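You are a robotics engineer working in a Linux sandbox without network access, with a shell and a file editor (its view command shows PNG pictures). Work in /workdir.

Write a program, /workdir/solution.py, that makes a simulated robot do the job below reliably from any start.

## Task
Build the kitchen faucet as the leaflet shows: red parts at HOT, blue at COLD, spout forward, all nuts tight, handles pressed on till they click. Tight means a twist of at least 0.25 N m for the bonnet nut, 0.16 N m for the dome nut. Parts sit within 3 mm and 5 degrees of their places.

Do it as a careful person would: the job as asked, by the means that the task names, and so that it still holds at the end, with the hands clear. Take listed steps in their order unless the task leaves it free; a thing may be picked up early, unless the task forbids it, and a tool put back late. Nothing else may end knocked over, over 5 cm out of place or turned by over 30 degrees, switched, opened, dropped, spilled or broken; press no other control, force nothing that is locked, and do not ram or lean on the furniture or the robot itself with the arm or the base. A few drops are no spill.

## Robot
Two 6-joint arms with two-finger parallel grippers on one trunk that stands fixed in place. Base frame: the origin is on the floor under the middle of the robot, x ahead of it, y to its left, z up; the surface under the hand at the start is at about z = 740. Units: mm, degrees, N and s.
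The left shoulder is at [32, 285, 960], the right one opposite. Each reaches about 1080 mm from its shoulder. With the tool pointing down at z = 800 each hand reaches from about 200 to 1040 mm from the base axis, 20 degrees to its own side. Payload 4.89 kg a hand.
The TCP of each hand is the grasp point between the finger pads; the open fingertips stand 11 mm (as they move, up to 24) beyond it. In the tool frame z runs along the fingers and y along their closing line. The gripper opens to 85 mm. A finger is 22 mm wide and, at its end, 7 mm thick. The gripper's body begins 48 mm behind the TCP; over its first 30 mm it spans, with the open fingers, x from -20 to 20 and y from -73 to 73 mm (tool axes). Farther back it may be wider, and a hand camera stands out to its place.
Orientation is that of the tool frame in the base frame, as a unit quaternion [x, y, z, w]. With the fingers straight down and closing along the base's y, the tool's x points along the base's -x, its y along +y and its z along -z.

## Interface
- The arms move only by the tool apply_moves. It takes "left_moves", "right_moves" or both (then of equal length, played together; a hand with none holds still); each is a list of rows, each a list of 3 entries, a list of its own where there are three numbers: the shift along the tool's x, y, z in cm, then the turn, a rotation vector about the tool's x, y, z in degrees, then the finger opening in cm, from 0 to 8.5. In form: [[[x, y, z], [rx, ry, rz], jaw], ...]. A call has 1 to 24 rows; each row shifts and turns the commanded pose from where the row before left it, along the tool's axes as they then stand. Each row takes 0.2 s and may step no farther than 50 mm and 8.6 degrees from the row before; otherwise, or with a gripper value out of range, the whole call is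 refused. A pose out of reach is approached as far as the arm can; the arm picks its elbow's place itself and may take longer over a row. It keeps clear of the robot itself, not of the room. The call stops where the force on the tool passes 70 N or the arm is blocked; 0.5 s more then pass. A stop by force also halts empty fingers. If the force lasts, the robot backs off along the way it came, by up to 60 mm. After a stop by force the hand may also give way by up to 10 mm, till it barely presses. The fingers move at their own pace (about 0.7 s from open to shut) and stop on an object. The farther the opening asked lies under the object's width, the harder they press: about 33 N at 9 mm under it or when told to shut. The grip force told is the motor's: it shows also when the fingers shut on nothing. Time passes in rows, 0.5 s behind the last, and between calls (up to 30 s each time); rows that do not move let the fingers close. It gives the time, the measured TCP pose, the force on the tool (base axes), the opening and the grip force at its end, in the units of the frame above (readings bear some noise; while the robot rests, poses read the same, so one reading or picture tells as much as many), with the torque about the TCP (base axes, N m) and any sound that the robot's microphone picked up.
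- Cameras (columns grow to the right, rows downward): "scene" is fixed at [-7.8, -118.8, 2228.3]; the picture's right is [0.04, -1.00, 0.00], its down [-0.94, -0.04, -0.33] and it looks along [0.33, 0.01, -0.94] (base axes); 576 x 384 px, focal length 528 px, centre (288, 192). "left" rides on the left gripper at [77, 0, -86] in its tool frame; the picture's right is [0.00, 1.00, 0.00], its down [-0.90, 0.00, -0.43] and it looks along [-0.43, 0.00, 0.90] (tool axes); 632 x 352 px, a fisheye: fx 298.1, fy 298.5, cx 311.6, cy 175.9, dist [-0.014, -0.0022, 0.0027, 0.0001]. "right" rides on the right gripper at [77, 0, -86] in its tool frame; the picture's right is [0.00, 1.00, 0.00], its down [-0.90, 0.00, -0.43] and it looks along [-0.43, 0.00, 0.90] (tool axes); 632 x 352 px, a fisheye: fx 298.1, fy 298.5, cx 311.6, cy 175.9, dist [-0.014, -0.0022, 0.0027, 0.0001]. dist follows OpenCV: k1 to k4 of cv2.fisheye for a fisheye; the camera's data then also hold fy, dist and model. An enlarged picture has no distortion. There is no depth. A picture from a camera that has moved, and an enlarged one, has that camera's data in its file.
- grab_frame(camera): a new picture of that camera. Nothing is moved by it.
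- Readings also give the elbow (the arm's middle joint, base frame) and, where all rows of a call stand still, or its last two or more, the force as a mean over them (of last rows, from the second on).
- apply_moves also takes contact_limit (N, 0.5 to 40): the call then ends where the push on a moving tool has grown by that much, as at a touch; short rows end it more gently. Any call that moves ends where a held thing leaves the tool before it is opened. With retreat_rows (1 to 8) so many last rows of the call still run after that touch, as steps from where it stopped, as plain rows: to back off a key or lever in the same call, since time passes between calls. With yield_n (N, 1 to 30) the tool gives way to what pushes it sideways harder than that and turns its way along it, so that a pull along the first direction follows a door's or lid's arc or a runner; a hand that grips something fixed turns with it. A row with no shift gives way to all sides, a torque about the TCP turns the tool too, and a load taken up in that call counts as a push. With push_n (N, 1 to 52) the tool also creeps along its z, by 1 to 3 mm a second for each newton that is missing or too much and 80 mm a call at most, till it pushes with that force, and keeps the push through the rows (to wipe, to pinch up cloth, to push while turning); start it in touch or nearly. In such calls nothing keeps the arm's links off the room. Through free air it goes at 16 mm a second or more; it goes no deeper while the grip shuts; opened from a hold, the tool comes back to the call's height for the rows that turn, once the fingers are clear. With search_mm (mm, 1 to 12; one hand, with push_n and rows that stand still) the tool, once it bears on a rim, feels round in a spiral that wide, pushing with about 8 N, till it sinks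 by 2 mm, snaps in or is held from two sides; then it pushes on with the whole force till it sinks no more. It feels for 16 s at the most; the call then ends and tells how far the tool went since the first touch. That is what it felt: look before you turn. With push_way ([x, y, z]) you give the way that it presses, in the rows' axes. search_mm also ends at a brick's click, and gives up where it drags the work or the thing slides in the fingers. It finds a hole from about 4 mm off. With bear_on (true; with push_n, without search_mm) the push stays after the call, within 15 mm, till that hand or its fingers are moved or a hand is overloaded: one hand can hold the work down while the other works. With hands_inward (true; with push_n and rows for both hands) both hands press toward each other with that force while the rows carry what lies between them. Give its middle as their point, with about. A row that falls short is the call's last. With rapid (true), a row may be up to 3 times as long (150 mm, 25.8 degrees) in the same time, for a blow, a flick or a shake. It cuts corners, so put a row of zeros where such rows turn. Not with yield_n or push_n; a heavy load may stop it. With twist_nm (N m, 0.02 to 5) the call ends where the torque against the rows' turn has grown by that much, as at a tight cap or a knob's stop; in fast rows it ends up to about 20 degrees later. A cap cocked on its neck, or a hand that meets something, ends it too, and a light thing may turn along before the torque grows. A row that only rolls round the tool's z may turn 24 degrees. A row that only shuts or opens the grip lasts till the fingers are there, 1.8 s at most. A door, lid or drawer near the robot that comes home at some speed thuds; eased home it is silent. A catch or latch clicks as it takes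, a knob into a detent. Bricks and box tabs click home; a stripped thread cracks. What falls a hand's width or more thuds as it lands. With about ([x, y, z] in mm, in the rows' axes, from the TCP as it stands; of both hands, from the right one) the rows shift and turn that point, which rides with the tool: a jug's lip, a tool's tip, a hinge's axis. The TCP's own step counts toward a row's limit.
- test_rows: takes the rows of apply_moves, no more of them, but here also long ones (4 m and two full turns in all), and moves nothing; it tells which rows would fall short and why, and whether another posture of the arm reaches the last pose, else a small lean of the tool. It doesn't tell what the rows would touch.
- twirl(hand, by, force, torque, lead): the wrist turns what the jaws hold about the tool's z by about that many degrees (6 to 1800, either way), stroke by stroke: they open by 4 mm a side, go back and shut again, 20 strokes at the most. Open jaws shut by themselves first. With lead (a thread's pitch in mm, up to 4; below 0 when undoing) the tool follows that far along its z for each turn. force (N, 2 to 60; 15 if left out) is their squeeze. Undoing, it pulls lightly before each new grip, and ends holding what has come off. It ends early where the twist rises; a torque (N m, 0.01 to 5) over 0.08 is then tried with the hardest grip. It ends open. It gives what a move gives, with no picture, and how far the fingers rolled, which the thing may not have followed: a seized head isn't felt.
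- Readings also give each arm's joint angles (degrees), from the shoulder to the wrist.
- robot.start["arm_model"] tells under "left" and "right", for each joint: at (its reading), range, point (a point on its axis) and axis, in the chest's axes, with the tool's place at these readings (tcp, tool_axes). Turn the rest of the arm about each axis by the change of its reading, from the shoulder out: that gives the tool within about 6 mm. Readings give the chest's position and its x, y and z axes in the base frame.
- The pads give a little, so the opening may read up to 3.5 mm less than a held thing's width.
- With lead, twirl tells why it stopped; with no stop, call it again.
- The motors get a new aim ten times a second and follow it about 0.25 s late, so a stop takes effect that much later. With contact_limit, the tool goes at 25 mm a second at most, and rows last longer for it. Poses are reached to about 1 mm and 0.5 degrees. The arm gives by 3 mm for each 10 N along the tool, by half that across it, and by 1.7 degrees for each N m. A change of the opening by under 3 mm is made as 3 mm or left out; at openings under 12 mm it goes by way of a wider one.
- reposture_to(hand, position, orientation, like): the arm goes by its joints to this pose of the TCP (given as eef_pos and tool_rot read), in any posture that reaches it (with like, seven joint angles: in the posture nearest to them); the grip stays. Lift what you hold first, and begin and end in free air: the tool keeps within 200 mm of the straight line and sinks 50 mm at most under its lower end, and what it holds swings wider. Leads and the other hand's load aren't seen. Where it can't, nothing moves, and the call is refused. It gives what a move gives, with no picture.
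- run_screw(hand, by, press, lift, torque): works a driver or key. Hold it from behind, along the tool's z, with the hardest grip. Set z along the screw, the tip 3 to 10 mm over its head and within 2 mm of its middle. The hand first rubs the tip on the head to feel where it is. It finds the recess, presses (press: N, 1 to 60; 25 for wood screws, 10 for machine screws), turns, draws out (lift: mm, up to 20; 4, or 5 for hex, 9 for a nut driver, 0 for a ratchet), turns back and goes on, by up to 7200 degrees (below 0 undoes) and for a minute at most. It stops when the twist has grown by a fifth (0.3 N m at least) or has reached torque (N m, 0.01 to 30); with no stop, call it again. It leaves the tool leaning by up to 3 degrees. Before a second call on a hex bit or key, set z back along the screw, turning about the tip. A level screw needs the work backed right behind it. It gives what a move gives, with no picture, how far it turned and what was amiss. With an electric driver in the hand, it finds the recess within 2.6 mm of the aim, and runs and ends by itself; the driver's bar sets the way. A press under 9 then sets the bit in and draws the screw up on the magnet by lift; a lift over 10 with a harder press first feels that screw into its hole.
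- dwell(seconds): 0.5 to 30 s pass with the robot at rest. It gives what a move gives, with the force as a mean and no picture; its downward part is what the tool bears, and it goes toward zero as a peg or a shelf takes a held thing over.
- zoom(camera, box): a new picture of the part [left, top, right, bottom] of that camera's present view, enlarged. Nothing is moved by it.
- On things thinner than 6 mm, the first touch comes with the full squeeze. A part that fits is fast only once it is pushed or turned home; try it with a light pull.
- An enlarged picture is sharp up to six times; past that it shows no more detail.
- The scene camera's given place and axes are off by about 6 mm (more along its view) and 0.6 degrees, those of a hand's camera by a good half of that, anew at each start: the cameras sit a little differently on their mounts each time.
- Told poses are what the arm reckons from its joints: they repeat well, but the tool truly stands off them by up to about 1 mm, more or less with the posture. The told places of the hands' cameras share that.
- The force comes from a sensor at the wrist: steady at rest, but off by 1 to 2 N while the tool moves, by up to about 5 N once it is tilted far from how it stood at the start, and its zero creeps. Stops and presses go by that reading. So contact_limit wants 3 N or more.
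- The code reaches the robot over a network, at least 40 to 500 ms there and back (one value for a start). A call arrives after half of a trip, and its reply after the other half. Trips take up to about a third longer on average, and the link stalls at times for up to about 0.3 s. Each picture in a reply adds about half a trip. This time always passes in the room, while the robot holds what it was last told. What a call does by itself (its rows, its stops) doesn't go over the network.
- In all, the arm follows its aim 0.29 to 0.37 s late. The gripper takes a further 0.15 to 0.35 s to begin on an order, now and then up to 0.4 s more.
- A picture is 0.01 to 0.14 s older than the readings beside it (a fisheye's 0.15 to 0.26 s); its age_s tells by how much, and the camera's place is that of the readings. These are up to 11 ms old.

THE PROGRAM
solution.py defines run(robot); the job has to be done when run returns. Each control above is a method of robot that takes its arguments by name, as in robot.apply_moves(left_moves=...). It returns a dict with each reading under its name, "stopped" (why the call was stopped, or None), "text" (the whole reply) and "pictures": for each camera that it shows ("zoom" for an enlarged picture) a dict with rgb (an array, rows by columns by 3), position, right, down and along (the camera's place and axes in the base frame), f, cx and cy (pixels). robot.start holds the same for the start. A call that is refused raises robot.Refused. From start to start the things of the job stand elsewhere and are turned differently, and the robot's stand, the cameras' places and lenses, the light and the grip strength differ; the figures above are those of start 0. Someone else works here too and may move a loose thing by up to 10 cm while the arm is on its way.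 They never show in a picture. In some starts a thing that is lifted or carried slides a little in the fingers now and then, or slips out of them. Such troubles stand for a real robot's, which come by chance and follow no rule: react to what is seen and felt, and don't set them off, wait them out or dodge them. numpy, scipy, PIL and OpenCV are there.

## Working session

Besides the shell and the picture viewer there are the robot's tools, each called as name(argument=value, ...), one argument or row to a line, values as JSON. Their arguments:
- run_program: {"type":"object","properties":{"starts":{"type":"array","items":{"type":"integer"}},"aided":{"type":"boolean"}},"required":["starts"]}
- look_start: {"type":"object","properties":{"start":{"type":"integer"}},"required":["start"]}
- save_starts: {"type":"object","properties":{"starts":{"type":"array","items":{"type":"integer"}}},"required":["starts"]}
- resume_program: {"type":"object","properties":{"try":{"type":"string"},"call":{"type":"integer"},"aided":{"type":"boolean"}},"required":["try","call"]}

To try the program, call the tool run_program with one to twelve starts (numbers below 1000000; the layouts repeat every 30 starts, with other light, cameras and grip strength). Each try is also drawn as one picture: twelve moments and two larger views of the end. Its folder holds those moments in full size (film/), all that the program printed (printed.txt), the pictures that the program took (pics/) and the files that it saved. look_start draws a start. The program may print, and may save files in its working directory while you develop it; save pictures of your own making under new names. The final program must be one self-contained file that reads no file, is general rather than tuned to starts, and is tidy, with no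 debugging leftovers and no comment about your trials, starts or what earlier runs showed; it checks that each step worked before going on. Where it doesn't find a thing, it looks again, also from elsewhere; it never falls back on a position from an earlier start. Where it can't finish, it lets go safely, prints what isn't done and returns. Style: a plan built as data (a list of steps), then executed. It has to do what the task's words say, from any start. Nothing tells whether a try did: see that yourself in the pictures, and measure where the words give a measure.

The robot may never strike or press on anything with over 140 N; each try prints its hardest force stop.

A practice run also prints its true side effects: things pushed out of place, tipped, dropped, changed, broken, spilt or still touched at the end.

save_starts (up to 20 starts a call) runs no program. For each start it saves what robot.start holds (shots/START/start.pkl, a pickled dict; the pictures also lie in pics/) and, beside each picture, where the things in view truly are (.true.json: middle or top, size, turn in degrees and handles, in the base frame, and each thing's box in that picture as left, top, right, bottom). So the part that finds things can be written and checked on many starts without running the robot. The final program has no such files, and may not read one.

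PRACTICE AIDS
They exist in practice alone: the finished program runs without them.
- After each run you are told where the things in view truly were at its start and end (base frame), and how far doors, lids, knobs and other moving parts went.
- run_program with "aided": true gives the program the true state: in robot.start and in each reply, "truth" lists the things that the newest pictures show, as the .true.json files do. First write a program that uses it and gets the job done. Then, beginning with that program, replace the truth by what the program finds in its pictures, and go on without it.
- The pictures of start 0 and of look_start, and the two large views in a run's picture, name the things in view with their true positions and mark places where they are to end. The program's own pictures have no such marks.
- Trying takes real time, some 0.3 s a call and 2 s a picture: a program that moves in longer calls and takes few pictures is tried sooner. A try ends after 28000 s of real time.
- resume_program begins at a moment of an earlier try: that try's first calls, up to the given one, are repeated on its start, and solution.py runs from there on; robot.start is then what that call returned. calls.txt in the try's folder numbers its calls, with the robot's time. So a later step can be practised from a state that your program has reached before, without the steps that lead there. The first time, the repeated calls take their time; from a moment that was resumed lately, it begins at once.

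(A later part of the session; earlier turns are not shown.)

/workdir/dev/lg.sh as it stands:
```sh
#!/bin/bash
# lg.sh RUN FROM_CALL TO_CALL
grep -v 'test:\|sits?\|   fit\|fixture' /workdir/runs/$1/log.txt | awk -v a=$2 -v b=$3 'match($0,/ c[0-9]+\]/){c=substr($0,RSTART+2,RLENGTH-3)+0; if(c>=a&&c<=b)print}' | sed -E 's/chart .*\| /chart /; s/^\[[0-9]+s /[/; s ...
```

```bash
cd /workdir; cat dev/src/40_motion.py dev/src/50_job.py
```

```text
# ---------------------------------------------------------------- moving about

PARKING = np.array([380.0, 520.0, 1080.0])
FLIGHT_LEVEL = TABLE + 120.0
CARRY_LEVEL = TABLE + 52.0
RETREAT = 45.0


@functools.cache
def gripper_points(*openings):
    """Points all through the gripper at these openings, its camera and its flange, in the tool's axes."""
    boxes = [box for opening in openings for box in finger_boxes(opening)[:-1]]
    boxes += [finger_boxes(85.0)[-1], ([55, -28, -125], [100, 28, -72]), ([-42, -42, -200], [42, 42, -110])]
    points = []
    for low, high in boxes:
        step = 3.5 if high[2] > 0 else 12.0
        ticks = [np.linspace(a, b, int((b - a) / step) + 2) for a, b in zip(low, high)]
        points.append(np.stack(np.meshgrid(*ticks), -1).reshape(-1, 3))
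    return np.vstack(points)


def arm_points(hand, pose, openings):
    """Points of the gripper and of the forearm's underside, with the tool at a pose."""
    wrist, back, plane = hand.wrist(pose.place, pose.axes)
    forearm = level_grid(wrist + plane @ [-70, 60 * hand.side, 0], 220, 110, 20.0,
                         wrist[2] - 58 - 100 * max(back[2], 0), heading(plane[:, 0]))
    return np.vstack([pose.apply(gripper_points(*openings)), forearm.reshape(-1, 3)])


@dataclass
class Option:
    """A pose for a tool, the fingers' openings there, and the last straight stretch that leads to it."""
    cost: float
    hand: Hand
    pose: Pose
    openings: tuple
    runup: np.ndarray = field(default_factory=lambda: np.zeros(3))

    @property
    def start(self):
        return Pose(self.pose.place - self.runup, self.pose.axes)

    @property
    def exits(self):
        """A round from the pose along the ways by which the tool may leave: back along the fingers, or up."""
        places = [self.pose.place, self.pose.apply(-RETREAT * UP)]
        places += [at(place, max(place[2], FLIGHT_LEVEL)) for place in places[::-1]] + places[:1]
        return [Pose(place, self.pose.axes) for place in places] if self.runup.any() else [self.pose]

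    def like(self, other, angle):
        return (np.linalg.norm(self.pose.place - other.pose.place) < 15
                and np.linalg.norm(turn_of(self.pose.axes.T @ other.pose.axes)) < angle)


def cheapest(options, *extras):
    """Options in the order of their whole cost; the extra costs are worked out only where they matter."""
    heap = sorted((option.cost, k, 0) for k, option in enumerate(options))
    while heap:
        cost, k, stage = heapq.heappop(heap)
        if stage == len(extras):
            yield options[k]
        elif (extra := extras[stage](options[k])) < 40:
            heapq.heappush(heap, (cost + extra, k, stage + 1))


class Pilot:
    """Takes the hands about, clear of each other and of all that the room holds.

    tried: grips that were tried before; where a thing still lies there, other ones are preferred.
    """

    def __init__(self, room, hands):
        self.room, self.hands, self.tried = room, hands, []

    def approach(self, options, aside=None):
        """Goes to the start of the best option that is clear and within reach, and gives that option or None."""
        terrain = self.room.terrain(aside)
        layers = [(terrain.widened(margin), weight, clear) for margin, weight, clear in
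                  ((1, 500.0, 1.0), (4, 7.0, -1.5), (9, 2.0, -1.5))]

        def effort(option):
            hand, goal = option.hand, option.pose
            spin = abs(hand.twist(goal.place, goal.axes) - hand.twist(hand.place, hand.axes))
            return (max(hand.strain(pose.place, pose.axes) for pose in [option.start] + option.exits[:2]) + spin / 150
                    + gap(goal.place, hand.place) / 500 + gap(goal.place, hand.base) / 500
                    + 4 * sum(option.like(other, 32) for other in self.tried))

        def risk(option):
            points = arm_points(option.hand, option.pose, option.openings)
            points = np.vstack([points - share * option.runup for share in (0.0, 0.3, 1.0)])
            return sum(weight * ramp(np.max(layer.under(points) - points[:, 2]), clear, clear + 4)
                       for layer, weight, clear in layers)

        refused = {hand: [] for hand in self.hands}
        for option in cheapest(options, effort, risk):
            hand = option.hand
            if len(refused[hand]) >= 16 or any(option.like(other, 12) for other in refused[hand]):
                continue
            self.make_way(hand)
            route = self.route(hand, option.start, option.openings[0])
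            if hand.reaches(route, option.exits):
                if not hand.load:
                    hand.jaw = option.openings[0]
                hand.follow(route)
                return option
            refused[hand].append(option)
        return None

    def make_way(self, hand):
        for other in self.hands:
            if other is not hand:
                self.park(other)

    def park(self, hand):
        goal = Pose(PARKING * [1, hand.side, 1], tool())
        if np.linalg.norm(hand.place - goal.place) > 10:
            hand.follow(self.route(hand, goal, hand.jaw))

    def route(self, hand, goal, opening):
        """Poses that lead up, across at a safe height and down to a goal; round the leaflet if that is shorter."""
        terrain = self.room.terrain().widened(16)
        routes = [self.crossing(hand, [], goal, opening, terrain)]
        top = max(pose.place[2] for pose in routes[0])
        if "leaflet" in self.room.furniture and top > max(hand.place[2], goal.place[2], TABLE + 220) + 1:
            left, right, front = self.room.furniture["leaflet"].apply([[-110, 330, 0], [-110, -330, 0], [-250, 0, 0]])
            routes += [self.crossing(hand, vias, goal, opening, terrain)
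                       for vias in ([left], [right], [front], [left, right], [right, left])]
        route = min(routes, key=lambda poses: np.abs(np.diff([pose.place for pose in poses], axis=0) * [1, 1, 3]).sum())
        rise = [Pose(place, hand.axes) for place in subdivided(np.array([hand.place, route[1].place]), 18.0)]
        sink = [Pose(place, goal.axes) for place in subdivided(np.array([route[-2].place, goal.place]), 18.0)]
        return (rise[1:] + rise[-1:] if len(rise) > 2 else []) + route[2:-1] + (sink if len(sink) > 2 else [goal])

    @staticmethod
    def crossing(hand, vias, goal, opening, terrain):
        """The hand's pose, poses along a line through the vias that keep over the terrain, and the goal."""
        start = hand.pose
        line = np.array([start.place, *vias, goal.place])
        lengths = np.concatenate([[0], np.cumsum(gap(line[1:], line[:-1]) + 1e-3)])
        spin = abs(hand.twist(goal.place, goal.axes) - hand.twist(start.place, start.axes))
        shares = np.linspace(0, 1, int(max(lengths[-1] / 30, (spin + angle_between(start.axis, goal.axis)) / 7)) + 2)
        places = np.stack([np.interp(shares * lengths[-1], lengths, line[:, k]) for k in range(3)], -1)
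        places[:, 2] = np.interp(shares, [0, 1], line[[0, -1], 2])
        least = np.minimum(np.interp(shares, [0, 1], gap(line[[0, -1]], hand.base)), 320)
        outward = (places - hand.base) * [1, 1, 0]
        places += unit(outward) * np.maximum(least - gap(places, hand.base), 0)[:, None]
        poses = [Pose(*pair) for pair in zip(places, hand.between(start, goal, places, shares))]
        levels = []
        for pose in poses:
            points = arm_points(hand, pose, (float(round(hand.opening)), opening))
            if hand.load:
                points = np.vstack([points, pose.carrying(hand.held).apply(hand.load.shape.surface(5.0))])
            rise = np.max(np.maximum(terrain.under(points) + 14, CARRY_LEVEL) - points[:, 2])
            levels.append(max(pose.place[2] + rise, 0.0 if hand.load else FLIGHT_LEVEL))
        levels = np.maximum(places[:, 2], ndimage.grey_dilation(levels, structure=-12.0 * np.maximum(
            np.abs(np.arange(-12, 13)) - 1, 0), mode="nearest"))
        return [start] + [Pose(at(pose.place, level), pose.axes) for pose, level in zip(poses, levels)] + [goal]


# ---------------------------------------------------------------- the job

STATIONS = np.array([(380, 430), (580, 430), (780, 430), (780, 140), (580, 140), (380, 140)], float)
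NUDGES = 0.7 * np.array([(0, 0, 0), (0, 0, 0), (1, 0, 0), (-1, 0, 0), (0, 1, 0), (0, -1, 0),
                         (1.4, 1.4, 0), (-1.4, -1.4, 0), (1.4, -1.4, 0), (-1.4, 1.4, 0)])


class Job:
    """The actions that the plan's steps name; each raises Setback unless it has seen that it worked."""

    def __init__(self, robot):
        self.robot = robot
        self.hands = [Hand(robot, "left"), Hand(robot, "right")]
        self.room = Room()
        self.pilot = Pilot(self.room, self.hands)
        self.surveys, self.overview, self.hints = 0, [], []
        self.able, self.barred = self.hands, set()
        self.retrying = False

    # ---- looking

    def survey(self):
        """Looks over the whole table from above, each time from somewhat elsewhere."""
        shift = 35.0 * np.sin(self.surveys * np.array([2.4, 4.0]))
        self.surveys += 1
        self.overview = []
        for hand in self.hands:
            for station in (STATIONS + shift) * [1, hand.side]:
                if self.pilot.approach([Option(0, hand, Pose(at(station, PARKING[2]), tool()), (85.0,))]):
                    self.overview.append((hand, hand.look(at(station - [20, 0], TABLE), 330)))
        self.read_overview()

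    def read_overview(self):
        for hand, view in self.overview:
            view.mount_at(hand.mount)
        chart = Chart([view for _, view in self.overview])
        self.room.read_furniture(chart)
        self.room.read_parts(chart)

    def calibrate(self, index):
        """Finds how a hand's camera sits on its mount, from the letters on the body seen from many sides."""
        hand, body = self.hands[index], self.room.furniture["body"]
        places = {"HOT": body.apply([-51, 99, 0]), "COLD": body.apply([-51, -99, 0])}
        near, far = ("HOT", "COLD") if hand.side > 0 else ("COLD", "HOT")
        middle, aside = (places[near] + places[far]) / 2, [0, 45 * hand.side, 0]
        sightings = []
        for place, z, yaw, words in ((middle + aside, 1000, -90, places), (middle - aside, 1000, 90, places),
                                     (places[far], 870, 90, [far]), (places[far], 850, 0, [far]),
                                     (places[near], 880, -90, [near]), (places[near], 850, 0, [near]),
                                     (places[near], 880, 90, [near])):
            inward = unit(at(hand.base - place, 0))
            if self.pilot.approach([Option(shift / 10, hand, Pose(at(place + shift * inward, z), tool(yaw * hand.side)),
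                                           (85.0,)) for shift in (0, 25, 50)]):
                for word in words:
                    view = hand.look(places[word], 48)
                    pixels = letters(view, word, places[word], heading(body.axes[:, 0]))
                    if pixels is not None:
                        sightings.append((view, word, pixels))
        hand.mount = solve_mount(sightings)

    def look(self, hand, point, radius):
        view = hand.look(point, radius)
        view.screens = self.room.fixtures_near(point)
        return view

    def close_views(self, point, radius):
        """Two pictures that show a radius round a point, taken well apart."""
        height = max(165.0, 2.6 * radius, FLIGHT_LEVEL - CAMERA_PLACE[2] - point[2])
        views = []
        while len(views) < 2:
            options = []
            for hand, spin, way, lift in itertools.product(self.hands, range(-180, 180, 30), (1, -1), (0, 40, 90)):
                axes = tool(yaw_of(hand.axes) + spin)
                eye = point + axes @ np.array([0.25, 0.25 * way, -1.0]) * (height + lift)
                if all(gap(eye, view.place) > 0.4 * height for view in views):
                    options.append(Option(lift / 30, hand, Pose(eye - axes @ CAMERA_PLACE, axes), (85.0,)))
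            views.append(self.look(self.reach(options, "a place to look from").hand, point, radius))
        return views

    def inspect(self, part, guess, reach=12.0):
        """A loose part's pose within reach of a guess, and the pictures that show it."""
        shape = part.shape
        views = self.close_views(guess.apply(shape.middle), shape.size + reach + 8)
        pose = fit_pose(part, guess, views)
        if part is not SWING_SPOUT:
            pose.match *= self.room.bears(shape, pose)
            if pose.match < 0.85:
                others = search_poses(part, guess.apply(shape.middle), views, self.room.footing(), reach)
                pose = best_of([pose] + [other for other in others
                                         if other.match > pose.match + 0.04 and self.room.bears(shape, other)])
        return pose, views

    def candidates(self, part, near):
        """Things that may be a loose part of a kind, the likeliest first; in between it is looked for anew."""
        def known(kinds):
            return sorted((thing for thing in self.room.loose + self.hints if thing.part in kinds), key=lambda thing: (
                thing.part is not part, thing in self.hints, self.room.clear_of("body", thing.middle, 0),
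                gap(thing.middle, near)))

        yield from known([part])[:1]
        self.survey()
        yield from known([part, None])
        for seat in self.room.seats if part is not SWING_SPOUT else ():
            pose, _ = self.inspect(part, self.room.on_seat(seat, DECK), 72.0)
            if pose.match > 0.4:
                yield Thing(part, pose)
        self.survey()
        yield from known([part, None, *TURNED_PARTS])

    def locate(self, part, near):
        """A loose part of a kind, seen closely."""
        for thing in self.candidates(part, near):
            pose, views = self.inspect(part, thing.pose)
            if not pose.sure and part is not SWING_SPOUT:
                pose, views = self.inspect(part, thing.pose, 45.0)
            if pose.sure and not self.room.is_fixture(Thing(part, pose)):
                return self.note(Thing(part, pose), thing), views
        raise Setback(f"no {part.name} is found")

    def note(self, thing, instead=None):
        """Enters a thing that was seen closely, in the place of what was thought to be there."""
        def stays(other):
            same = 12 if other.part not in (None, thing.part) else thing.shape.radius + 6
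            return other is not instead and gap(other.middle, thing.pose.apply(thing.shape.skeleton)).min() > same

        self.hints = [hint for hint in self.hints if stays(hint)]
        self.room.loose = [other for other in self.room.loose if stays(other)] + [thing]
        return thing

    def sits(self, fitting, level):
        """Whether a part sits on its seat at a level; one that is seen there in another way is noted as loose."""
        part, core, goal = fitting.part, fitting.part.shape.core, self.room.on_seat(fitting.seat, level)
< truncated lines 293-303 >
...elf.inspect(part, goal, 30.0)
            if pose.match > (0.75 if part in (SLIP_RING, DOME_NUT) else 0.55) and not self.room.is_fixture(Thing(part, pose)):
                self.note(Thing(part, pose))
        return False

    def watch(self, hand):
        """Looks at how the load sits in the fingers, and gives its pose."""
        part, shape, guess = hand.load, hand.load.shape, hand.load_pose
        views = [self.look(hand, guess.apply(shape.core.middle), shape.radius + 20)]
        if part is SWING_SPOUT:
            pose = seek(shape.core, guess, views, 6, 6, FREE, (2, 1.2, 0.8, 0.5, 0.35))
            spins = itertools.product((0, -4, 4, -9, 9), (0, -4, 4, -9, 9), [0])
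            other = best_of(refine(shape.core, guess, views, FREE) for guess in rocked(pose, UP * shape.height, spins))
            pose = other if other.match > pose.match + 0.03 else pose
        else:
            pose = refine(shape, guess, views)
            if pose.match < 0.6 or gap(pose.place, guess.place) > 0.8:
                rise, freedom = (0, LEVEL) if part is SEAT_WASHER else (6, FREE)
                slid = seek(shape, guess, views, 6, rise, freedom, (2, 1.2, 0.8, 0.5, 0.35))
                pose = slid if slid.match > pose.match + 0.08 else pose
        if pose.match < 0.42:
            raise Setback(f"the {part.name} has slid in the fingers")
        hand.held = hand.pose.relative(pose)
        return pose

    # ---- handling

    def reach(self, options, what, aside=None):
        option = self.pilot.approach(options, aside)
        if not option:
            raise Setback(f"no hand gets to {what}")
        return option

    def straddle(self, thing, views, options):
        """Brings a hand's fingers down on a thing after a last look; gives the option that was taken."""
        part, shape = thing.part, thing.shape
        option = self.reach(options, f"the {part.name}", thing)
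        hand, grip = option.hand, thing.pose.relative(option.pose)
        self.pilot.tried.append(option)
        view = self.look(hand, thing.pose.apply(shape.core.middle), min(shape.size + 15, 75))
        last = seek(shape, thing.pose, [view], 3 + 3 * shape.blur)
        if last.match < 0.45 - 0.1 * shape.blur or gap(last.place, thing.pose.place) > 2.5 + 3 * shape.blur:
            raise Setback(f"the {part.name} is no longer where it was seen")
        thing.pose = refine(shape, thing.pose, views + [view], SHIFT if thing.pose.tilt < 1 else FREE)
        goal = thing.pose.carrying(grip).place
        for _ in range(3):
            hand.feel(goal - hand.aim.place, 6.0)
            if np.linalg.norm(goal - hand.place) < 1:
                break
        if np.linalg.norm(goal - hand.place) > 2:
            raise Setback(f"the fingers are stopped short of the {part.name}")
        return option

    def grasp(self, part, seat, near):
        """Takes up a loose part, if it can be done in the grip and by a hand that suit its seat."""
        thing, views = self.locate(part, near)
        self.able = [hand for hand in self.hands if (hand, part, seat) not in self.barred and any(
            hand.strain(option.pose.place, option.pose.axes) < 20
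            for option in self.seatings(hand, part, straight_grip(part), self.room.on_seat(seat, DECK + 20)))]
        self.able = self.able or self.hands
        options = []
        for cost, grip, width in grips(part):
            if thing.pose.axes[2] @ grip.axis < -0.63:
                pose, straight = thing.pose.carrying(grip), is_straight(part, grip)
                options += [Option(cost + (14 - spare) / 4 + (0 if straight and hand in self.able else 8), hand, pose,
                                   (width + spare, width), 40 * pose.axis) for hand in self.hands for spare in (14, 7)]
        option = self.straddle(thing, views, options)
        hand, width = option.hand, option.openings[-1]
        hand.set_jaw(0.0 if part is SWING_SPOUT else width - (4.0 if part is SEAT_WASHER else 5.5))
        if not (hand.gripping and -3.5 < hand.opening - width < 2):
            hand.set_jaw(width + 7)
            raise Setback(f"the fingers do not hold the {part.name}")
        self.room.loose.remove(thing)
        view = self.look(hand, thing.pose.apply(part.shape.core.middle), part.shape.radius + 20)
        hand.load, hand.span = part, width
        hand.held = hand.pose.relative(seek(part.shape.core, thing.pose, [view], 2.5))
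        return hand

    @staticmethod
    def seatings(hand, part, grip, goal, rise=0.0):
        """The options for a hand to bring a part that it holds in a grip to a goal on a seat."""
        spins = range(-24, 25, 6) if part is SWING_SPOUT else range(0, 360, 15)
        return [Option(abs(spin) / 4 if part is SWING_SPOUT else 0, hand,
                       Pose(goal.place, turn(UP * spin) @ goal.axes).carrying(grip), (part.width + 9,), -UP * rise)
                for spin in spins]

    def let_go(self, hand):
        hand.load = None
        hand.set_jaw(hand.span + 9)
        hand.shift(-RETREAT * hand.pose.axis)

    def set_down(self, hand):
        """Stands the load on a free spot, as upright as the grip allows, for a hand that can mount it."""
        part, shape, grip = hand.load, hand.load.shape, hand.held.inverse
        spots, clearance = self.room.free_spots(hand.place)
        options = []
        for (cost, stance), yaw in itertools.product(stances(part, hand.held), range(0, 360, 20)):
            axes = turn(UP * yaw) @ stance
            resting = lying(shape, axes @ hand.held.axes, np.zeros(3))
            room = clearance.under(spots[:, None] + resting.apply(shape.skeleton)).min(1) - shape.radius
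            again = resting.carrying(straight_grip(part)) if part is SWING_SPOUT else Pose(30 * UP, DOWNWARD)
            costs = (cost + 6 * ramp(room, 70, 30) + 99 * (room < 25) + gap(spots, hand.place) / 300
                     + np.min([other.strain(spots + again.place, again.axes) for other in self.able], 0))
            whole = costs + hand.strain(spots + resting.apply(grip.place) - RETREAT * axes[:, 2], axes)
            options += [Option(costs[k], hand, Pose(spots[k] + resting.apply(grip.place), axes),
                               (hand.span + 9,), -25 * UP) for k in np.argsort(whole)[:20] if costs[k] < 60]
        option = self.reach(options, f"a free spot for the {part.name}")
        hand.feel(option.runup - UP * (1 + 2 * shape.blur))
        pose = hand.load_pose
        if angle_between(pose.axis, UP) < 40 and part is not SWING_SPOUT:
            pose = Pose(at(pose.apply(shape.middle), TABLE))
        self.note(Thing(part, pose))
        self.let_go(hand)

    def bring(self, fitting, entry):
        """Gives a hand that holds a part upright over its seat; it is set down and gripped anew if need be."""
        part, goal = fitting.part, self.room.on_seat(fitting.seat, fitting.release + 3)
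        for _ in range(4):
            hand = self.grasp(part, fitting.seat, goal.apply([120, 0, 0]))
            if hand in self.able and is_straight(part, hand.held.inverse):
                if self.pilot.approach(self.seatings(hand, part, hand.held.inverse, goal, entry + 25 - goal.place[2])):
                    return hand
                self.barred.add((hand, part, fitting.seat))
            self.set_down(hand)
        raise Setback(f"the {part.name} is not gripped straight")

    def sight_seat(self, hand, fitting):
        """Looks past the load at its seat, and notes just where that is."""
        peak = self.room.peak_of(fitting.seat)
        shifts = [[0, 58, 0], [0, -58, 0]] + [[-37, 0, 0]] * (fitting.part is not SWING_SPOUT)
        self.reach([Option(abs(shift[1]) / 10, hand, Pose(hand.pose.apply(shift), hand.axes), (fitting.part.width,))
                    for shift in shifts], "a view of the seat")
        view = self.look(hand, at(peak.middle, peak.top - 8), 34)
        view.screens.append(Thing(hand.load, hand.load_pose))
        pose = fit_fixture(peak, [view])
        if not pose.sure:
            raise Setback(f"the {fitting.seat} seat is not seen where it was")
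        self.room.seats[fitting.seat] = pose.place

    def align(self, hand, place):
        """Holds the load upright with its foot at a place."""
        for count in range(4):
            pose = self.watch(hand) if count else hand.load_pose
            goal = Pose(place, swing(pose.axis, UP) @ pose.axes).carrying(hand.held.inverse)
            hand.follow([Pose(at(goal.place, max(goal.place[2], hand.place[2] - 12)), goal.axes), goal], 12.0)
            if count and gap(pose.place, place) < 1.0 and pose.tilt < 2:
                return

    def lower(self, hand, level):
        """Lets the load down till its foot is at a level or is stuck; tells whether it got there."""
        while True:
            before = hand.load_pose.place[2]
            hand.feel(UP * (level - before))
            now = self.watch(hand).place[2]
            if now < level + 2.5 or now > before - 1.5:
                return now < level + 2.5

    # ---- the steps

    def mount(self, fitting):
        """Puts a part onto its seat."""
        part = fitting.part
        level = fitting.home if part in (SEAT_WASHER, SLIP_RING) else fitting.release
        if not (self.retrying and self.sits(fitting, level)):
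            entry = self.room.peak_of(fitting.seat).top
            hand = self.bring(fitting, entry)
            self.sight_seat(hand, fitting)
            for nudge in NUDGES:
                self.align(hand, at(self.room.seats[fitting.seat], entry + 3) + nudge)
                if self.lower(hand, fitting.release):
                    break
                entry = min(entry, hand.load_pose.place[2])
                hand.shift(3 * UP)
            else:
                raise Setback(f"the {part.name} does not go onto its seat")
            self.note(Thing(part, hand.load_pose))
            self.let_go(hand)
            if not self.sits(fitting, level):
                raise Setback(f"the {part.name} does not sit right")
        self.room.mounted.append(fitting)
        self.room.loose = [thing for thing in self.room.loose if thing.part is not part
                           or self.room.missing(part) and gap(thing.middle, self.room.seats[fitting.seat]) > 20]

    def work_on(self, fitting, grip, opening):
        """Brings a hand into a grip on a mounted part, turned in any way about its axis."""
        part = fitting.part
        guess = self.room.on_seat(fitting.seat, (fitting.release + fitting.home) / 2)
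        views = self.close_views(guess.apply(part.shape.middle), part.shape.size + 20)
        thing = Thing(part, fit_pose(part, guess, views))
        if not thing.pose.sure:
            raise Setback(f"the {part.name} is not seen on its seat")
        thing.pose = Pose(thing.pose.place, match=thing.pose.match)
        return self.straddle(thing, views, [
            Option(0, hand, Pose(thing.pose.place, turn(UP * spin)).carrying(grip), (opening,), -30 * UP)
            for hand in self.hands for spin in range(0, 360, 15)]).hand

    def tighten(self, fitting, torque):
        """Runs a nut down till the twist has risen to a torque."""
        part = fitting.part
        hand = self.work_on(fitting, straight_grip(part), part.width + 12)
        for _ in range(3):
            reply = hand.read(self.robot.twirl(hand=hand.name, by=1800, force=20, torque=torque, lead=1.5))
            if tight := "torque asked" in (reply["stopped"] or ""):
                break
        hand.jaw = hand.opening
        hand.shift(RETREAT * UP)
        if not (tight and self.sits(fitting, fitting.home)):
            raise Setback(f"the {part.name} is not tight")

    def press(self, fitting):
        """Presses a handle down with shut fingers till it clicks."""
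        clicks = sum(hand.clicks for hand in self.hands)
        hand = self.work_on(fitting, gripping_at(UP * (HANDLE.height + 1), tool(), 0.0), 0.0)
        hand.feel(-6 * UP)
        for force in (22, 32, 42, 52):
            hand.play(hand.still(6), push_n=force)
            if clicked := sum(each.clicks for each in self.hands) > clicks:
                break
        hand.shift(RETREAT * UP)
        if not ((clicked or self.retrying) and self.sits(fitting, fitting.home)):
            raise Setback(f"the {fitting.part.name} has not clicked")

    def clear_way(self, spout):
        """Moves the parts aside that the spout would cover."""
        for _ in range(4):
            line = self.room.on_seat(spout.seat, spout.home).apply(SPOUT.skeleton)
            covered = [thing for thing in self.room.loose
                       if thing.part in (SLIP_RING, DOME_NUT) and gap(thing.middle, line).min() < 60]
            if not covered:
                return
            self.set_down(self.grasp(covered[0].part, spout.seat, covered[0].middle))

    def aim(self, spout):
        """Swings the spout forward by closing the fingers on it."""
        for tolerance in (1.0, 1.0, 1.2, 1.4, 1.6, 1.8, 2.0, 2.5):
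            goal = self.room.on_seat(spout.seat, spout.home)
            pose = fit_swing(goal, self.close_views(goal.apply(SPOUT.middle), SPOUT.size + 20))
            if pose.match < 0.33:
                raise Setback("the spout is not seen on its post")
            error = heading(goal.local(pose.apply(tube_point(140))))
            if abs(error) < tolerance:
                return
            step = np.clip(error, -12, 12)
            goal.axes = turn(UP * (error - step)) @ goal.axes
            opening = float(round(32 + 4 * abs(step)))
            options = [Option(0, hand, goal.carrying(gripping_at(tube_point(100), tool(spin), 17.0, depth=16.0)),
                              (opening,), -50 * UP) for hand in self.hands for spin in (0, 180)]
            option = self.reach(options, "the spout")
            if option.hand.feel(option.runup, 6.0):
                raise Setback("the fingers are stopped short of the spout")
            option.hand.set_jaw(16.0)
            option.hand.set_jaw(30.0)
            option.hand.shift(55 * UP)
        raise Setback("the spout does not stay forward")

    def free_hands(self):
        """Puts down what the hands hold, or notes where they lost it, and parks them."""
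        for hand in self.hands:
            for _ in range(2):
                with contextlib.suppress(Setback):
                    hand.set_jaw(hand.jaw)
                    if hand.load:
                        self.set_down(hand)
            if hand.load:
                self.hints.append(Thing(hand.load, self.room.standing_at(hand.load_pose.place)))
                if hand.gripping:
                    hand.feel(UP * (TABLE - hand.load_pose.place[2]))
                self.let_go(hand)
            elif hand.place[2] < FLIGHT_LEVEL:
                hand.shift(-RETREAT * hand.pose.axis)
        for hand in sorted(self.hands, key=lambda hand: hand.place[2]):
            self.pilot.park(hand)
```

```bash
cd /workdir; cat dev/src/00_head.py dev/src/10_hand.py dev/src/60_plan.py
```

```text
"""Builds the kitchen faucet as its leaflet shows.

Lengths are in mm, angles in degrees, forces in N; places are in the base frame.
"""
import contextlib
import functools
import heapq
import itertools
from dataclasses import dataclass, field

import cv2
import numpy as np
from scipy import ndimage
from scipy.optimize import least_squares
from scipy.spatial.transform import Rotation

TABLE = 740.0
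UP = np.array([0.0, 0.0, 1.0])
DOWNWARD = np.diag([-1.0, 1.0, -1.0])


class Setback(Exception):
    """Something did not work out; the step may be tried again."""


# ---------------------------------------------------------------- geometry

def turn(vector):
    """Rotation matrix of a rotation vector."""
    return Rotation.from_rotvec(np.asarray(vector, float), degrees=True).as_matrix()


def turn_of(matrix):
    return Rotation.from_matrix(matrix).as_rotvec(degrees=True)


def unit(vector):
    vector = np.asarray(vector, float)
    return vector / np.maximum(np.linalg.norm(vector, axis=-1, keepdims=True), 1e-9)


def wrap(angle):
    return (angle + 180.0) % 360.0 - 180.0


def heading(vector):
    return np.degrees(np.arctan2(vector[..., 1], vector[..., 0]))


def angle_between(a, b):
    return np.degrees(np.arccos(np.clip(np.sum(unit(a) * unit(b), -1), -1.0, 1.0)))


def swing(a, b, short=0.0):
    """The least rotation that takes direction a to direction b, or to within short of it."""
    axis = np.cross(a, b)
    if np.linalg.norm(axis) < 1e-6:
        axis = np.cross(a, [0.6, 0.48, 0.64])
    return turn(unit(axis) * max(angle_between(a, b) - short, 0.0))


def at(place, z):
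    return np.array([place[0], place[1], z], float)


def gap(a, b):
    """Level distance between places."""
    return np.linalg.norm(np.asarray(a)[..., :2] - np.asarray(b)[..., :2], axis=-1)


def ramp(values, start, end):
    return np.clip((values - start) / (end - start), 0.0, 1.0)


def subdivided(line, step):
    """The points of a line, with more between them so that none is over a step from the next."""
    pieces = [np.linspace(a, b, int(np.linalg.norm(b - a) / step) + 1, endpoint=False) for a, b in zip(line, line[1:])]
    return np.vstack(pieces + [line[-1:]])


def circle_points(circles, count):
    """Points round circles (radius, height) about the z axis."""
    angles = np.linspace(0, 2 * np.pi, count, endpoint=False)
    return np.vstack([np.stack(np.broadcast_arrays(r * np.cos(angles), r * np.sin(angles), z), -1) for r, z in circles])


def level_grid(middle, half_x, half_y, step, z, yaw=0.0):
    """Points of a level rectangle, rows along its x and columns along its y."""
    x, y = np.meshgrid(np.arange(-half_x, half_x + 1e-6, step), np.arange(-half_y, half_y + 1e-6, step),
                       indexing="ij")
    return at(middle, z) + np.stack([x, y, np.zeros_like(x)], -1) @ turn(UP * yaw).T


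def tool(yaw=0.0, lean=0.0):
    """Tool axes with the fingers down; a lean swings their tips away from the camera's side."""
    return turn(UP * yaw) @ turn([0.0, -lean, 0.0]) @ DOWNWARD


def yaw_of(axes):
    """How far tool axes are turned about the vertical, whatever their lean."""
    x, z = axes[..., 0], axes[..., 2]
    return heading(-x - x[..., 2:] * (z - UP) / np.maximum(1 - z[..., 2:], 1e-6))


@dataclass
class Pose:
    """Place and axes of a tool or of a shape's foot; match is how well pictures bore it out."""
    place: np.ndarray
    axes: np.ndarray = field(default_factory=lambda: np.eye(3))
    match: float = 0.0

    @property
    def axis(self):
        return self.axes[:, 2]

    @property
    def tilt(self):
        return angle_between(self.axis, UP)

    @property
    def sure(self):
        return self.match > 0.55

    @property
    def inverse(self):
        return self.relative(Pose(np.zeros(3)))

    def apply(self, points):
        return self.place + np.asarray(points, float) @ self.axes.T

    def local(self, points):
        return (points - self.place) @ self.axes

    def carrying(self, inner):
        """A pose that is given in this one's axes, in the base frame."""
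        return Pose(self.apply(inner.place), self.axes @ inner.axes, inner.match)

    def relative(self, outer):
        """A pose of the base frame in this one's axes."""
        return Pose(self.local(outer.place), self.axes.T @ outer.axes, outer.match)

    def moved(self, twist):
        return Pose(self.place + twist[:3], turn(np.degrees(twist[3:])) @ self.axes, self.match)


def best_of(poses):
    return max(poses, key=lambda pose: pose.match)


# ---------------------------------------------------------------- pictures

CAMERA_PLACE = np.array([76.7, 0.0, -86.1])
CAMERA_AXES = turn([0.0, -25.5, 0.0]) @ np.array([[0.0, -1.0, 0.0], [1.0, 0.0, 0.0], [0.0, 0.0, 1.0]])


def sample(image, pixels):
    pixels = pixels.astype(np.float32)
    return cv2.remap(image, pixels[..., 0], pixels[..., 1], cv2.INTER_LINEAR, borderMode=cv2.BORDER_REPLICATE)


class View:
    """An enlarged picture of a hand camera, with the hand's pose and opening.

    screens: things that are known to stand in the picture and hide what lies behind them.
    """

    def __init__(self, picture, opening, mount):
        self.rgb = np.asarray(picture["rgb"])
        self.focal = picture["f"]
        self.middle = np.array([picture["cx"], picture["cy"]]) - 0.5
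        u, _, v = np.linalg.svd(np.array([picture[key] for key in ("right", "down", "along")]).T)
        self.tool_axes = u @ v @ CAMERA_AXES.T
        self.tool_place = np.array(picture["position"]) - self.tool_axes @ CAMERA_PLACE
        self.opening, self.screens = opening, []
        self.mount_at(mount)

    def smoothed(self, sigma):
        """The picture's square root, which evens out light and shade, blurred by about sigma; and the grain left."""
        return self.blurred(round(2 * np.log2(max(sigma, 0.9))))

    @functools.lru_cache(12)
    def blurred(self, level):
        image = cv2.GaussianBlur(np.sqrt(self.rgb + np.float32(10)), (0, 0), 2 ** (level / 2))
        return image, float(np.median(np.linalg.norm(np.gradient(image[::5], axis=1), axis=-1)))

    def mount_at(self, mount):
        """Places the camera on the tool, given its shift and turn from the drawing."""
        self.place = self.tool_place + self.tool_axes @ (CAMERA_PLACE + mount[:3])
        self.axes = self.tool_axes @ turn(mount[3:]) @ CAMERA_AXES

    def project(self, points):
        local = (points - self.place) @ self.axes
        return self.middle + self.focal * local[..., :2] / np.maximum(local[..., 2:], 1e-3)

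    def on_level(self, pixels, z):
        """Where the rays through the pixels meet the height z."""
        flat = (np.asarray(pixels, float) - self.middle) / self.focal
        rays = np.concatenate([flat, np.ones_like(flat[..., :1])], -1) @ self.axes.T
        return self.place + rays * (z - self.place[2]) / rays[..., 2:]


# ---------------------------------------------------------------- hands

def tip_length(opening):
    """How far the fingertips stand beyond the TCP."""
    return float(np.interp(opening, [10, 20, 30, 40, 50, 60, 70, 85],
                           [24.6, 24.4, 23.8, 22.8, 21.2, 19.2, 16.5, 11.1]))


class Hand:
    """One arm with its gripper and camera.

    aim: the pose that it was last told, about which the joints' steps scatter the tool.
    held: the pose of its load in the tool's axes; span: the load's width between the fingers.
    """

    def __init__(self, robot, name):
        self.robot, self.name = robot, name
        self.side = 1.0 if name == "left" else -1.0
        self.lens = robot.start["pictures"][name]
        self.base = np.add(robot.start["chest position"], robot.start["arm_model"][name]["point"][0])
        self.mount = np.zeros(6)
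        self.jaw = 85.0
        self.load = self.held = self.span = None
        self.clicks = 0
        self.read(robot.start)

    def read(self, reply):
        self.place = np.array(reply[self.name + "_eef_pos"], float)
        self.axes = Rotation.from_quat(reply[self.name + "_tool_rot"]).as_matrix()
        self.opening = reply[self.name + "_opening"]
        self.clicks += "snap" in reply["text"]
        self.aim = self.pose
        return reply

    def expect(self, aim, travel=0.0):
        """Takes a pose for the aim; the readings count the more against it, the longer the way was."""
        shift, spin = self.place - aim.place, turn_of(aim.axes.T @ self.axes)
        if np.linalg.norm(shift) < 2.5 and np.linalg.norm(spin) < 0.6:
            self.aim = Pose(aim.place + min(0.25 + travel / 150, 1.0) * shift, aim.axes @ turn(0.25 * spin))

    @property
    def pose(self):
        return Pose(self.place, self.axes)

    @property
    def load_pose(self):
        return self.pose.carrying(self.held)

    @property
    def gripping(self):
        return self.opening > self.jaw + 1.0

    def wrist(self, places, axes):
        """For tool poses: the wrist's first joint, the way to it from the last one, and the axes of the arm's plane."""
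        lasts = places - 242.0 * axes[..., 2]
        aside = self.side * np.degrees(np.arcsin(np.minimum(134 / gap(lasts, self.base), 1)))
        planes = turn(np.multiply.outer(heading(lasts - self.base) + aside, UP))
        backs = unit(np.cross(planes[..., 1], axes[..., 2]))
        return lasts + 100.0 * backs, backs, planes

    def twist(self, places, axes):
        """How far the wrist's last joint stands from the middle of its range."""
        return heading(np.einsum("...i,...ij->...j", self.wrist(places, axes)[1], axes))

    def strain(self, places, axes):
        """A cost that rises toward the arm's limits and the other shoulder; above 20 it probably can't get there."""
        wrists, _, planes = self.wrist(places, axes)
        ahead, above = np.sum((wrists - self.base) * planes[..., 0], -1), wrists[..., 2] - self.base[2]
        spares = [(ahead - np.interp(above, [40, 140], [150, 70])) / 25, (806 - np.hypot(ahead, above)) / 50,
                  (169 - np.abs(self.twist(places, axes))) / 25,
                  (gap(places - 142.0 * axes[..., 2], [147, -317 * self.side]) - 135) / 60]
        return sum(2 * ramp(spare, 1, 0) + 25 * (spare < 0) - 10 * np.minimum(spare, 0) for spare in spares)

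    def between(self, start, end, places, shares):
        """Tool axes on the way between two poses, such that the wrist stays within its range."""
        def bearing(points):
            return heading(self.wrist(points, DOWNWARD)[2][..., 0])

        twists = np.array([self.twist(pose.place, pose.axes) for pose in (start, end)])
        twists += wrap([yaw_of(pose.axes) - bearing(pose.place) for pose in (start, end)] - twists)
        upright = [turn(-UP * yaw_of(pose.axes)) @ pose.axes for pose in (start, end)]
        tilt = turn_of(upright[0].T @ upright[1])
        yaws = bearing(places) + np.interp(shares, [0, 1], twists)
        return turn(yaws[:, None] * UP) @ upright[0] @ turn(shares[:, None] * tilt)

    def rows(self, stops, stride, swivel=8.0):
        """Rows that lead straight from each pose of stops to the next."""
        rows, last = [], self.aim
        for stop in stops:
            shift, spin = stop.place - last.place, turn_of(last.axes.T @ stop.axes)
            count = int(np.ceil(max(np.linalg.norm(shift) / stride, np.linalg.norm(spin) / swivel, 0.5)))
            for k in range(count):
                axes = last.axes @ turn(spin * k / count)
                rows.append([(shift @ axes / count / 10).tolist(), (spin / count).tolist(), self.jaw / 10])
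            last = stop
        return rows

    def reaches(self, route, stops):
        """Whether the arm can follow a route and then go through some further poses."""
        sparse = route[:-1:len(route) // 14 + 1] + route[-1:] + stops
        try:
            reply = self.robot.test_rows(**{self.name + "_moves": self.rows(sparse, 1000.0, 170.0)})
        except self.robot.Refused:
            return False
        return "fall short" not in reply["text"]

    def play(self, rows, **options):
        for first in range(0, len(rows), 24):
            reply = self.read(self.robot.apply_moves(**{self.name + "_moves": rows[first:first + 24]}, **options))
            if self.load and not self.gripping:
                raise Setback(f"the {self.load.name} slipped out of the {self.name} hand")
            if reply["stopped"]:
                break
        return reply

    def still(self, count):
        return [[[0, 0, 0], [0, 0, 0], self.jaw / 10]] * count

    def follow(self, stops, stride=45.0, leeway=6.0):
        """Moves through free air and comes to rest at the last pose."""
        travel = np.linalg.norm(stops[-1].place - self.place)
        reply = self.play(self.rows(stops, stride) + self.still(2))
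        if reply["stopped"]:
            raise Setback(f"the {self.name} hand was stopped: {reply['stopped']}")
        if np.linalg.norm(self.place - stops[-1].place) > leeway:
            raise Setback(f"the {self.name} hand fell short")
        self.expect(stops[-1], travel)

    def shift(self, vector):
        self.follow([Pose(self.aim.place + vector, self.aim.axes)], 15.0, leeway=25.0)

    def feel(self, vector, limit=4.0):
        """Moves slowly till a touch; tells whether there was one."""
        start, way = self.aim, unit(vector)
        touched = self.play(self.rows([Pose(start.place + vector, start.axes)], 3.0), contact_limit=limit)["stopped"]
        self.expect(Pose(start.place + (way * (way @ (self.place - start.place)) if touched else vector), start.axes))
        return bool(touched)

    def set_jaw(self, opening):
        aim, self.jaw = self.aim, float(np.clip(opening, 0.0, 85.0))
        self.play(self.still(1))
        self.expect(aim)

    def look(self, point, radius):
        """An enlarged picture that shows about that radius round a point."""
        axes = self.axes @ turn(self.mount[3:]) @ CAMERA_AXES
        local = (point - self.place - self.axes @ (CAMERA_PLACE + self.mount[:3])) @ axes
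        off_axis = np.arctan2(np.hypot(*local[:2]), local[2])
        middle = np.array([self.lens["cx"], self.lens["cy"]]) + self.lens["f"] * off_axis * unit(local[:2])
        half = max(self.lens["f"] * np.arctan(radius / np.linalg.norm(local)), 52.0)
        size = np.array(self.lens["rgb"].shape[1::-1])
        half = np.minimum(half, size / 2)
        middle = np.clip(middle, half, size - half)
        box = [int(round(edge)) for edge in (*(middle - half), *(middle + half))]
        return View(self.robot.zoom(camera=self.name, box=box)["pictures"]["zoom"], self.opening, self.mount)


# ---------------------------------------------------------------- the plan

BONNET_TORQUE, DOME_TORQUE = 0.38, 0.26
ATTEMPTS = 9

VALVES = ("HOT", "COLD")
WASHERS = [Fitting(SEAT_WASHER, seat, 812.9, 794.0) for seat in VALVES]
CARTRIDGES = [Fitting(part, seat, 800.0, 800.0) for part, seat in zip((HOT_CARTRIDGE, COLD_CARTRIDGE), VALVES)]
BONNETS = [Fitting(BONNET_NUT, seat, 810.0, 804.7) for seat in VALVES]
COVERS = [Fitting(VALVE_COVER, seat, 790.0, 790.0) for seat in VALVES]
HANDLES = [Fitting(part, seat, 833.4, 832.0) for part, seat in zip((HOT_HANDLE, COLD_HANDLE), VALVES)]
LOWER_RING = Fitting(SLIP_RING, "POST", 791.0, 790.0)
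SPOUT_ON_POST = Fitting(SWING_SPOUT, "POST", 794.0, 794.0)
UPPER_RING = Fitting(SLIP_RING, "POST", 825.5, 824.4)
DOME_ON_POST = Fitting(DOME_NUT, "POST", 833.3, 828.5)


def named(fitting):
    return f"the {fitting.part.name} at {fitting.seat}"


def mounting(fitting):
    return f"mount {named(fitting)}", Job.mount, fitting


PLAN = [
    ("look over the table", Job.survey),
    ("calibrate the left camera", Job.calibrate, 0),
    ("calibrate the right camera", Job.calibrate, 1),
    ("chart the table", Job.read_overview),
    *map(mounting, WASHERS + CARTRIDGES),
    *[step for nut in BONNETS for step in (mounting(nut), (f"tighten {named(nut)}", Job.tighten, nut, BONNET_TORQUE))],
    *map(mounting, COVERS),
    *[step for handle in HANDLES for step in (mounting(handle), (f"press {named(handle)}", Job.press, handle))],
    mounting(LOWER_RING),
    ("clear the way for the spout", Job.clear_way, SPOUT_ON_POST),
    *map(mounting, (SPOUT_ON_POST, UPPER_RING, DOME_ON_POST)),
    (f"tighten {named(DOME_ON_POST)}", Job.tighten, DOME_ON_POST, DOME_TORQUE),
    ("aim the spout forward", Job.aim, SPOUT_ON_POST),
    ("try that the dome nut has stayed tight", Job.tighten, DOME_ON_POST, DOME_TORQUE),
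    ("see that the spout has stayed forward", Job.aim, SPOUT_ON_POST),
]


def carry_out(job, title, action, *arguments):
    """Tries a step; after a setback it frees the hands, looks over the table and tries again."""
    for count in range(ATTEMPTS):
        job.retrying = count > 0
        try:
            if job.retrying:
                job.free_hands()
                job.survey()
            action(job, *arguments)
            return True
        except (Setback, job.robot.Refused) as setback:
            print(f"{title}: {setback}")
    return False


def run(robot):
    job = Job(robot)
    left_over = list(itertools.dropwhile(lambda step: carry_out(job, *step), PLAN))
    with contextlib.suppress(Setback, robot.Refused):
        job.free_hands()
    print("Not done: " + "; ".join(step[0] for step in left_over) if left_over else "The faucet is built.")
```

```bash
cd /workdir; sed -n 128,150p dev/src/50_job.py; dev/lg.sh 029_start135 1470 1510 | cut -c1-260 | head -90
```

```text
        self.hints = [hint for hint in self.hints if stays(hint)]
        self.room.loose = [other for other in self.room.loose if stays(other)] + [thing]
        return thing

    def sits(self, fitting, level):
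        """Whether a part sits on its seat at a level; one that is seen there in another way is noted as loose."""
        part, core, goal = fitting.part, fitting.part.shape.core, self.room.on_seat(fitting.seat, level)
        views = self.close_views(goal.apply(core.middle), core.size + 20)
        if part is SEAT_WASHER:
            if holds_washer(fit_fixture(self.room.peak_of(fitting.seat), views), views):
                return True
        else:
            for freedom in (SHIFT, FREE):
                pose = judged(part, seek(core, goal, views, 5, 2, freedom), views)
                if pose.sure and np.all(np.abs(pose.place - goal.place) < [4.5, 4.5, 2.4]) and pose.tilt < 6:
                    return True
        if fitting not in self.room.mounted:
            pose, _ = self.inspect(part, goal, 30.0)
            if pose.match > (0.75 if part in (SLIP_RING, DOME_NUT) else 0.55) and not self.room.is_fixture(Thing(part, pose)):
                self.note(Thing(part, pose))
        return False

    def watch(self, hand):
[c1477] inspect [518.8 63 775.5] tilt 107.7 m 0.38 true [433.0, 72.0, 784.0] tilt 90 (cpu 11)
[c1477] sits False true [433.0, 72.0, 784.0] tilt 90 (cpu 12)
[c1483] inspect [508 30.1 806.2] tilt 89.9 m 1.06 true [433.0, 72.0, 784.0] tilt 90 (cpu 11)
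[c1488] last [512.5 23.4 806.2] tilt 89.9 m 0.28 moved 8.1 v421 
[c1488] !! mount the swing spout at POST: the swing spout is no longer where it was seen
[c1493] !! mount the swing spout at POST: the right hand fell short
[c1498] !! mount the swing spout at POST: the right hand fell short
[c1503] !! Not done: mount the swing spout at POST; mount the slip ring at POST; mount the dome nut at POST; tighten the dome nut at POST; aim the spo
```

```bash
cd /workdir; awk '/^\[?c?14(8[3-9]|9[0-9])|^\[?c?150[0-3]/' runs/029_start135/moves.txt | cut -c1-420 | head -40; echo; tail -25 runs/029_start135/moves.txt | cut -c1-500
```

```text
1483 view 420 left place [ 380.7    0.6 1030.6] aim [ 380.5    1.6 1030.6]
1484 2968.2 left 21 aim [ 380.  520. 1080.] off [ 0.6 -0.8  1.2] jaw 85.0 84.8 F [-0.1, -0.2, 0.8] 0.1  
1486 2974.3 right 24 aim [377.4  49.9 860. ] off [ 0.5 -0.9  0. ] jaw 31.9 32.0 F [1.3, -1.1, 0.1] 0.0  
1487 2977.1 right 9 aim [377.7 120.  810.2] off [-0.1  0.8  0. ] jaw 31.9 32.0 F [2.1, -2.0, 0.0] 0.0  
1488 view 421 right place [377.7 120.5 810.5] aim [377.6 120.8 810.2]
1489 2979.1 left 1 aim [ 380.6  519.2 1081.2] off [ 0.  -0.1  0. ] jaw 85.0 84.8 F [-0.6, -0.3, 0.4] 0.1  
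1490 2980.2 left 1 aim [ 380.6  519.2 1081.2] off [ 0.  -0.1  0. ] jaw 85.0 84.8 F [-0.5, -0.5, 0.4] 0.1  
1491 2981.4 right 1 aim [377.6 120.8 810.2] off [0.1 0.  0.1] jaw 31.9 32.0 F [1.7, -2.0, 0.4] 0.1  
1492 2982.6 right 1 aim [377.6 120.8 810.2] off [0.1 0.  0.1] jaw 31.9 32.0 F [2.1, -1.8, 0.1] 0.0  
1493 2984.0 right 5 aim [359.3 148.5 840.7] off [ 11.2 -16.6 -18.7] jaw 31.9 32.0 F [1.9, -2.1, -0.2] 0.0  
1494 2985.2 left 1 aim [ 380.6  519.2 1081.2] off [ 0.  -0.1  0. ] jaw 85.0 84.8 F [-0.6, 0.0, 0.5] 0.1  
1495 2986.3 left 1 aim [ 380.6  519.1 1081.2] off [ 0. -0.  0.] jaw 85.0 84.8 F [-0.5, -0.2, 0.3] 0.0  
1496 2987.5 right 1 aim [370.5 131.9 822. ] off [ 0.  -0.1  0. ] jaw 31.9 32.0 F [2.3, -2.3, -0.5] 0.0  
1497 2988.7 right 1 aim [370.5 131.9 822. ] off [ 0.  -0.1  0. ] jaw 31.9 32.0 F [2.4, -2.0, -0.3] 0.0  
1498 2989.9 right 5 aim [352.2 159.5 852.4] off [ 18.3 -27.7 -30.4] jaw 31.9 32.0 F [1.8, -2.1, -0.1] 0.1  
1499 2991.1 left 1 aim [ 380.6  519.1 1081.2] off [ 0. -0.  0.] jaw 85.0 84.8 F [-0.5, -0.3, 0.4] 0.0  
1500 2992.3 left 1 aim [ 380.6  519.1 1081.2] off [ 0. -0.  0.] jaw 85.0 84.8 F [-0.5, -0.1, 0.6] 0.0  
1501 2993.4 right 1 aim [370.5 131.8 822. ] off [0. 0. 0.] jaw 31.9 32.0 F [2.2, -2.2, -0.2] 0.1  
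1502 2994.6 right 1 aim [370.5 131.8 822. ] off [0. 0. 0.] jaw 31.9 32.0 F [2.2, -2.5, -0.4] 0.2  
1503 2995.8 right 5 aim [352.2 159.5 852.4] off [ 18.3 -27.7 -30.4] jaw 31.9 32.0 F [1.9, -2.3, -0.6] 0.0  

1476 2933.9 left 15 aim [ 464.9  189.8 1127.8] off [-0.3 -0.6  0.1] jaw 85.0 84.8 F [-1.1, 0.1, 0.1] 0.0  
1477 view 418 left place [ 465.1  188.7 1127.9] aim [ 464.6  189.2 1127.9]
1479 2947.8 left 7 aim [ 463.3  146.3 1030.5] off [-0.3  0.8 -0.1] jaw 85.0 84.8 F [-0.5, -0.1, 0.5] 0.0  
1480 view 419 left place [ 463.3  146.2 1030.7] aim [ 463.   147.1 1030.4]
1482 2951.5 left 9 aim [ 380.7    1.2 1030.5] off [-0.2  0.4  0.1] jaw 85.0 84.8 F [-0.9, 1.1, 1.1] 0.0  
1483 view 420 left place [ 380.7    0.6 1030.6] aim [ 380.5    1.6 1030.6]
1484 2968.2 left 21 aim [ 380.  520. 1080.] off [ 0.6 -0.8  1.2] jaw 85.0 84.8 F [-0.1, -0.2, 0.8] 0.1  
1486 2974.3 right 24 aim [377.4  49.9 860. ] off [ 0.5 -0.9  0. ] jaw 31.9 32.0 F [1.3, -1.1, 0.1] 0.0  
1487 2977.1 right 9 aim [377.7 120.  810.2] off [-0.1  0.8  0. ] jaw 31.9 32.0 F [2.1, -2.0, 0.0] 0.0  
1488 view 421 right place [377.7 120.5 810.5] aim [377.6 120.8 810.2]
1489 2979.1 left 1 aim [ 380.6  519.2 1081.2] off [ 0.  -0.1  0. ] jaw 85.0 84.8 F [-0.6, -0.3, 0.4] 0.1  
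1490 2980.2 left 1 aim [ 380.6  519.2 1081.2] off [ 0.  -0.1  0. ] jaw 85.0 84.8 F [-0.5, -0.5, 0.4] 0.1  
1491 2981.4 right 1 aim [377.6 120.8 810.2] off [0.1 0.  0.1] jaw 31.9 32.0 F [1.7, -2.0, 0.4] 0.1  
1492 2982.6 right 1 aim [377.6 120.8 810.2] off [0.1 0.  0.1] jaw 31.9 32.0 F [2.1, -1.8, 0.1] 0.0  
1493 2984.0 right 5 aim [359.3 148.5 840.7] off [ 11.2 -16.6 -18.7] jaw 31.9 32.0 F [1.9, -2.1, -0.2] 0.0  
1494 2985.2 left 1 aim [ 380.6  519.2 1081.2] off [ 0.  -0.1  0. ] jaw 85.0 84.8 F [-0.6, 0.0, 0.5] 0.1  
1495 2986.3 left 1 aim [ 380.6  519.1 1081.2] off [ 0. -0.  0.] jaw 85.0 84.8 F [-0.5, -0.2, 0.3] 0.0  
1496 2987.5 right 1 aim [370.5 131.9 822. ] off [ 0.  -0.1  0. ] jaw 31.9 32.0 F [2.3, -2.3, -0.5] 0.0  
1497 2988.7 right 1 aim [370.5 131.9 822. ] off [ 0.  -0.1  0. ] jaw 31.9 32.0 F [2.4, -2.0, -0.3] 0.0  
1498 2989.9 right 5 aim [352.2 159.5 852.4] off [ 18.3 -27.7 -30.4] jaw 31.9 32.0 F [1.8, -2.1, -0.1] 0.1  
1499 2991.1 left 1 aim [ 380.6  519.1 1081.2] off [ 0. -0.  0.] jaw 85.0 84.8 F [-0.5, -0.3, 0.4] 0.0  
1500 2992.3 left 1 aim [ 380.6  519.1 1081.2] off [ 0. -0.  0.] jaw 85.0 84.8 F [-0.5, -0.1, 0.6] 0.0  
1501 2993.4 right 1 aim [370.5 131.8 822. ] off [0. 0. 0.] jaw 31.9 32.0 F [2.2, -2.2, -0.2] 0.1  
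1502 2994.6 right 1 aim [370.5 131.8 822. ] off [0. 0. 0.] jaw 31.9 32.0 F [2.2, -2.5, -0.4] 0.2  
1503 2995.8 right 5 aim [352.2 159.5 852.4] off [ 18.3 -27.7 -30.4] jaw 31.9 32.0 F [1.9, -2.3, -0.6] 0.0  
```

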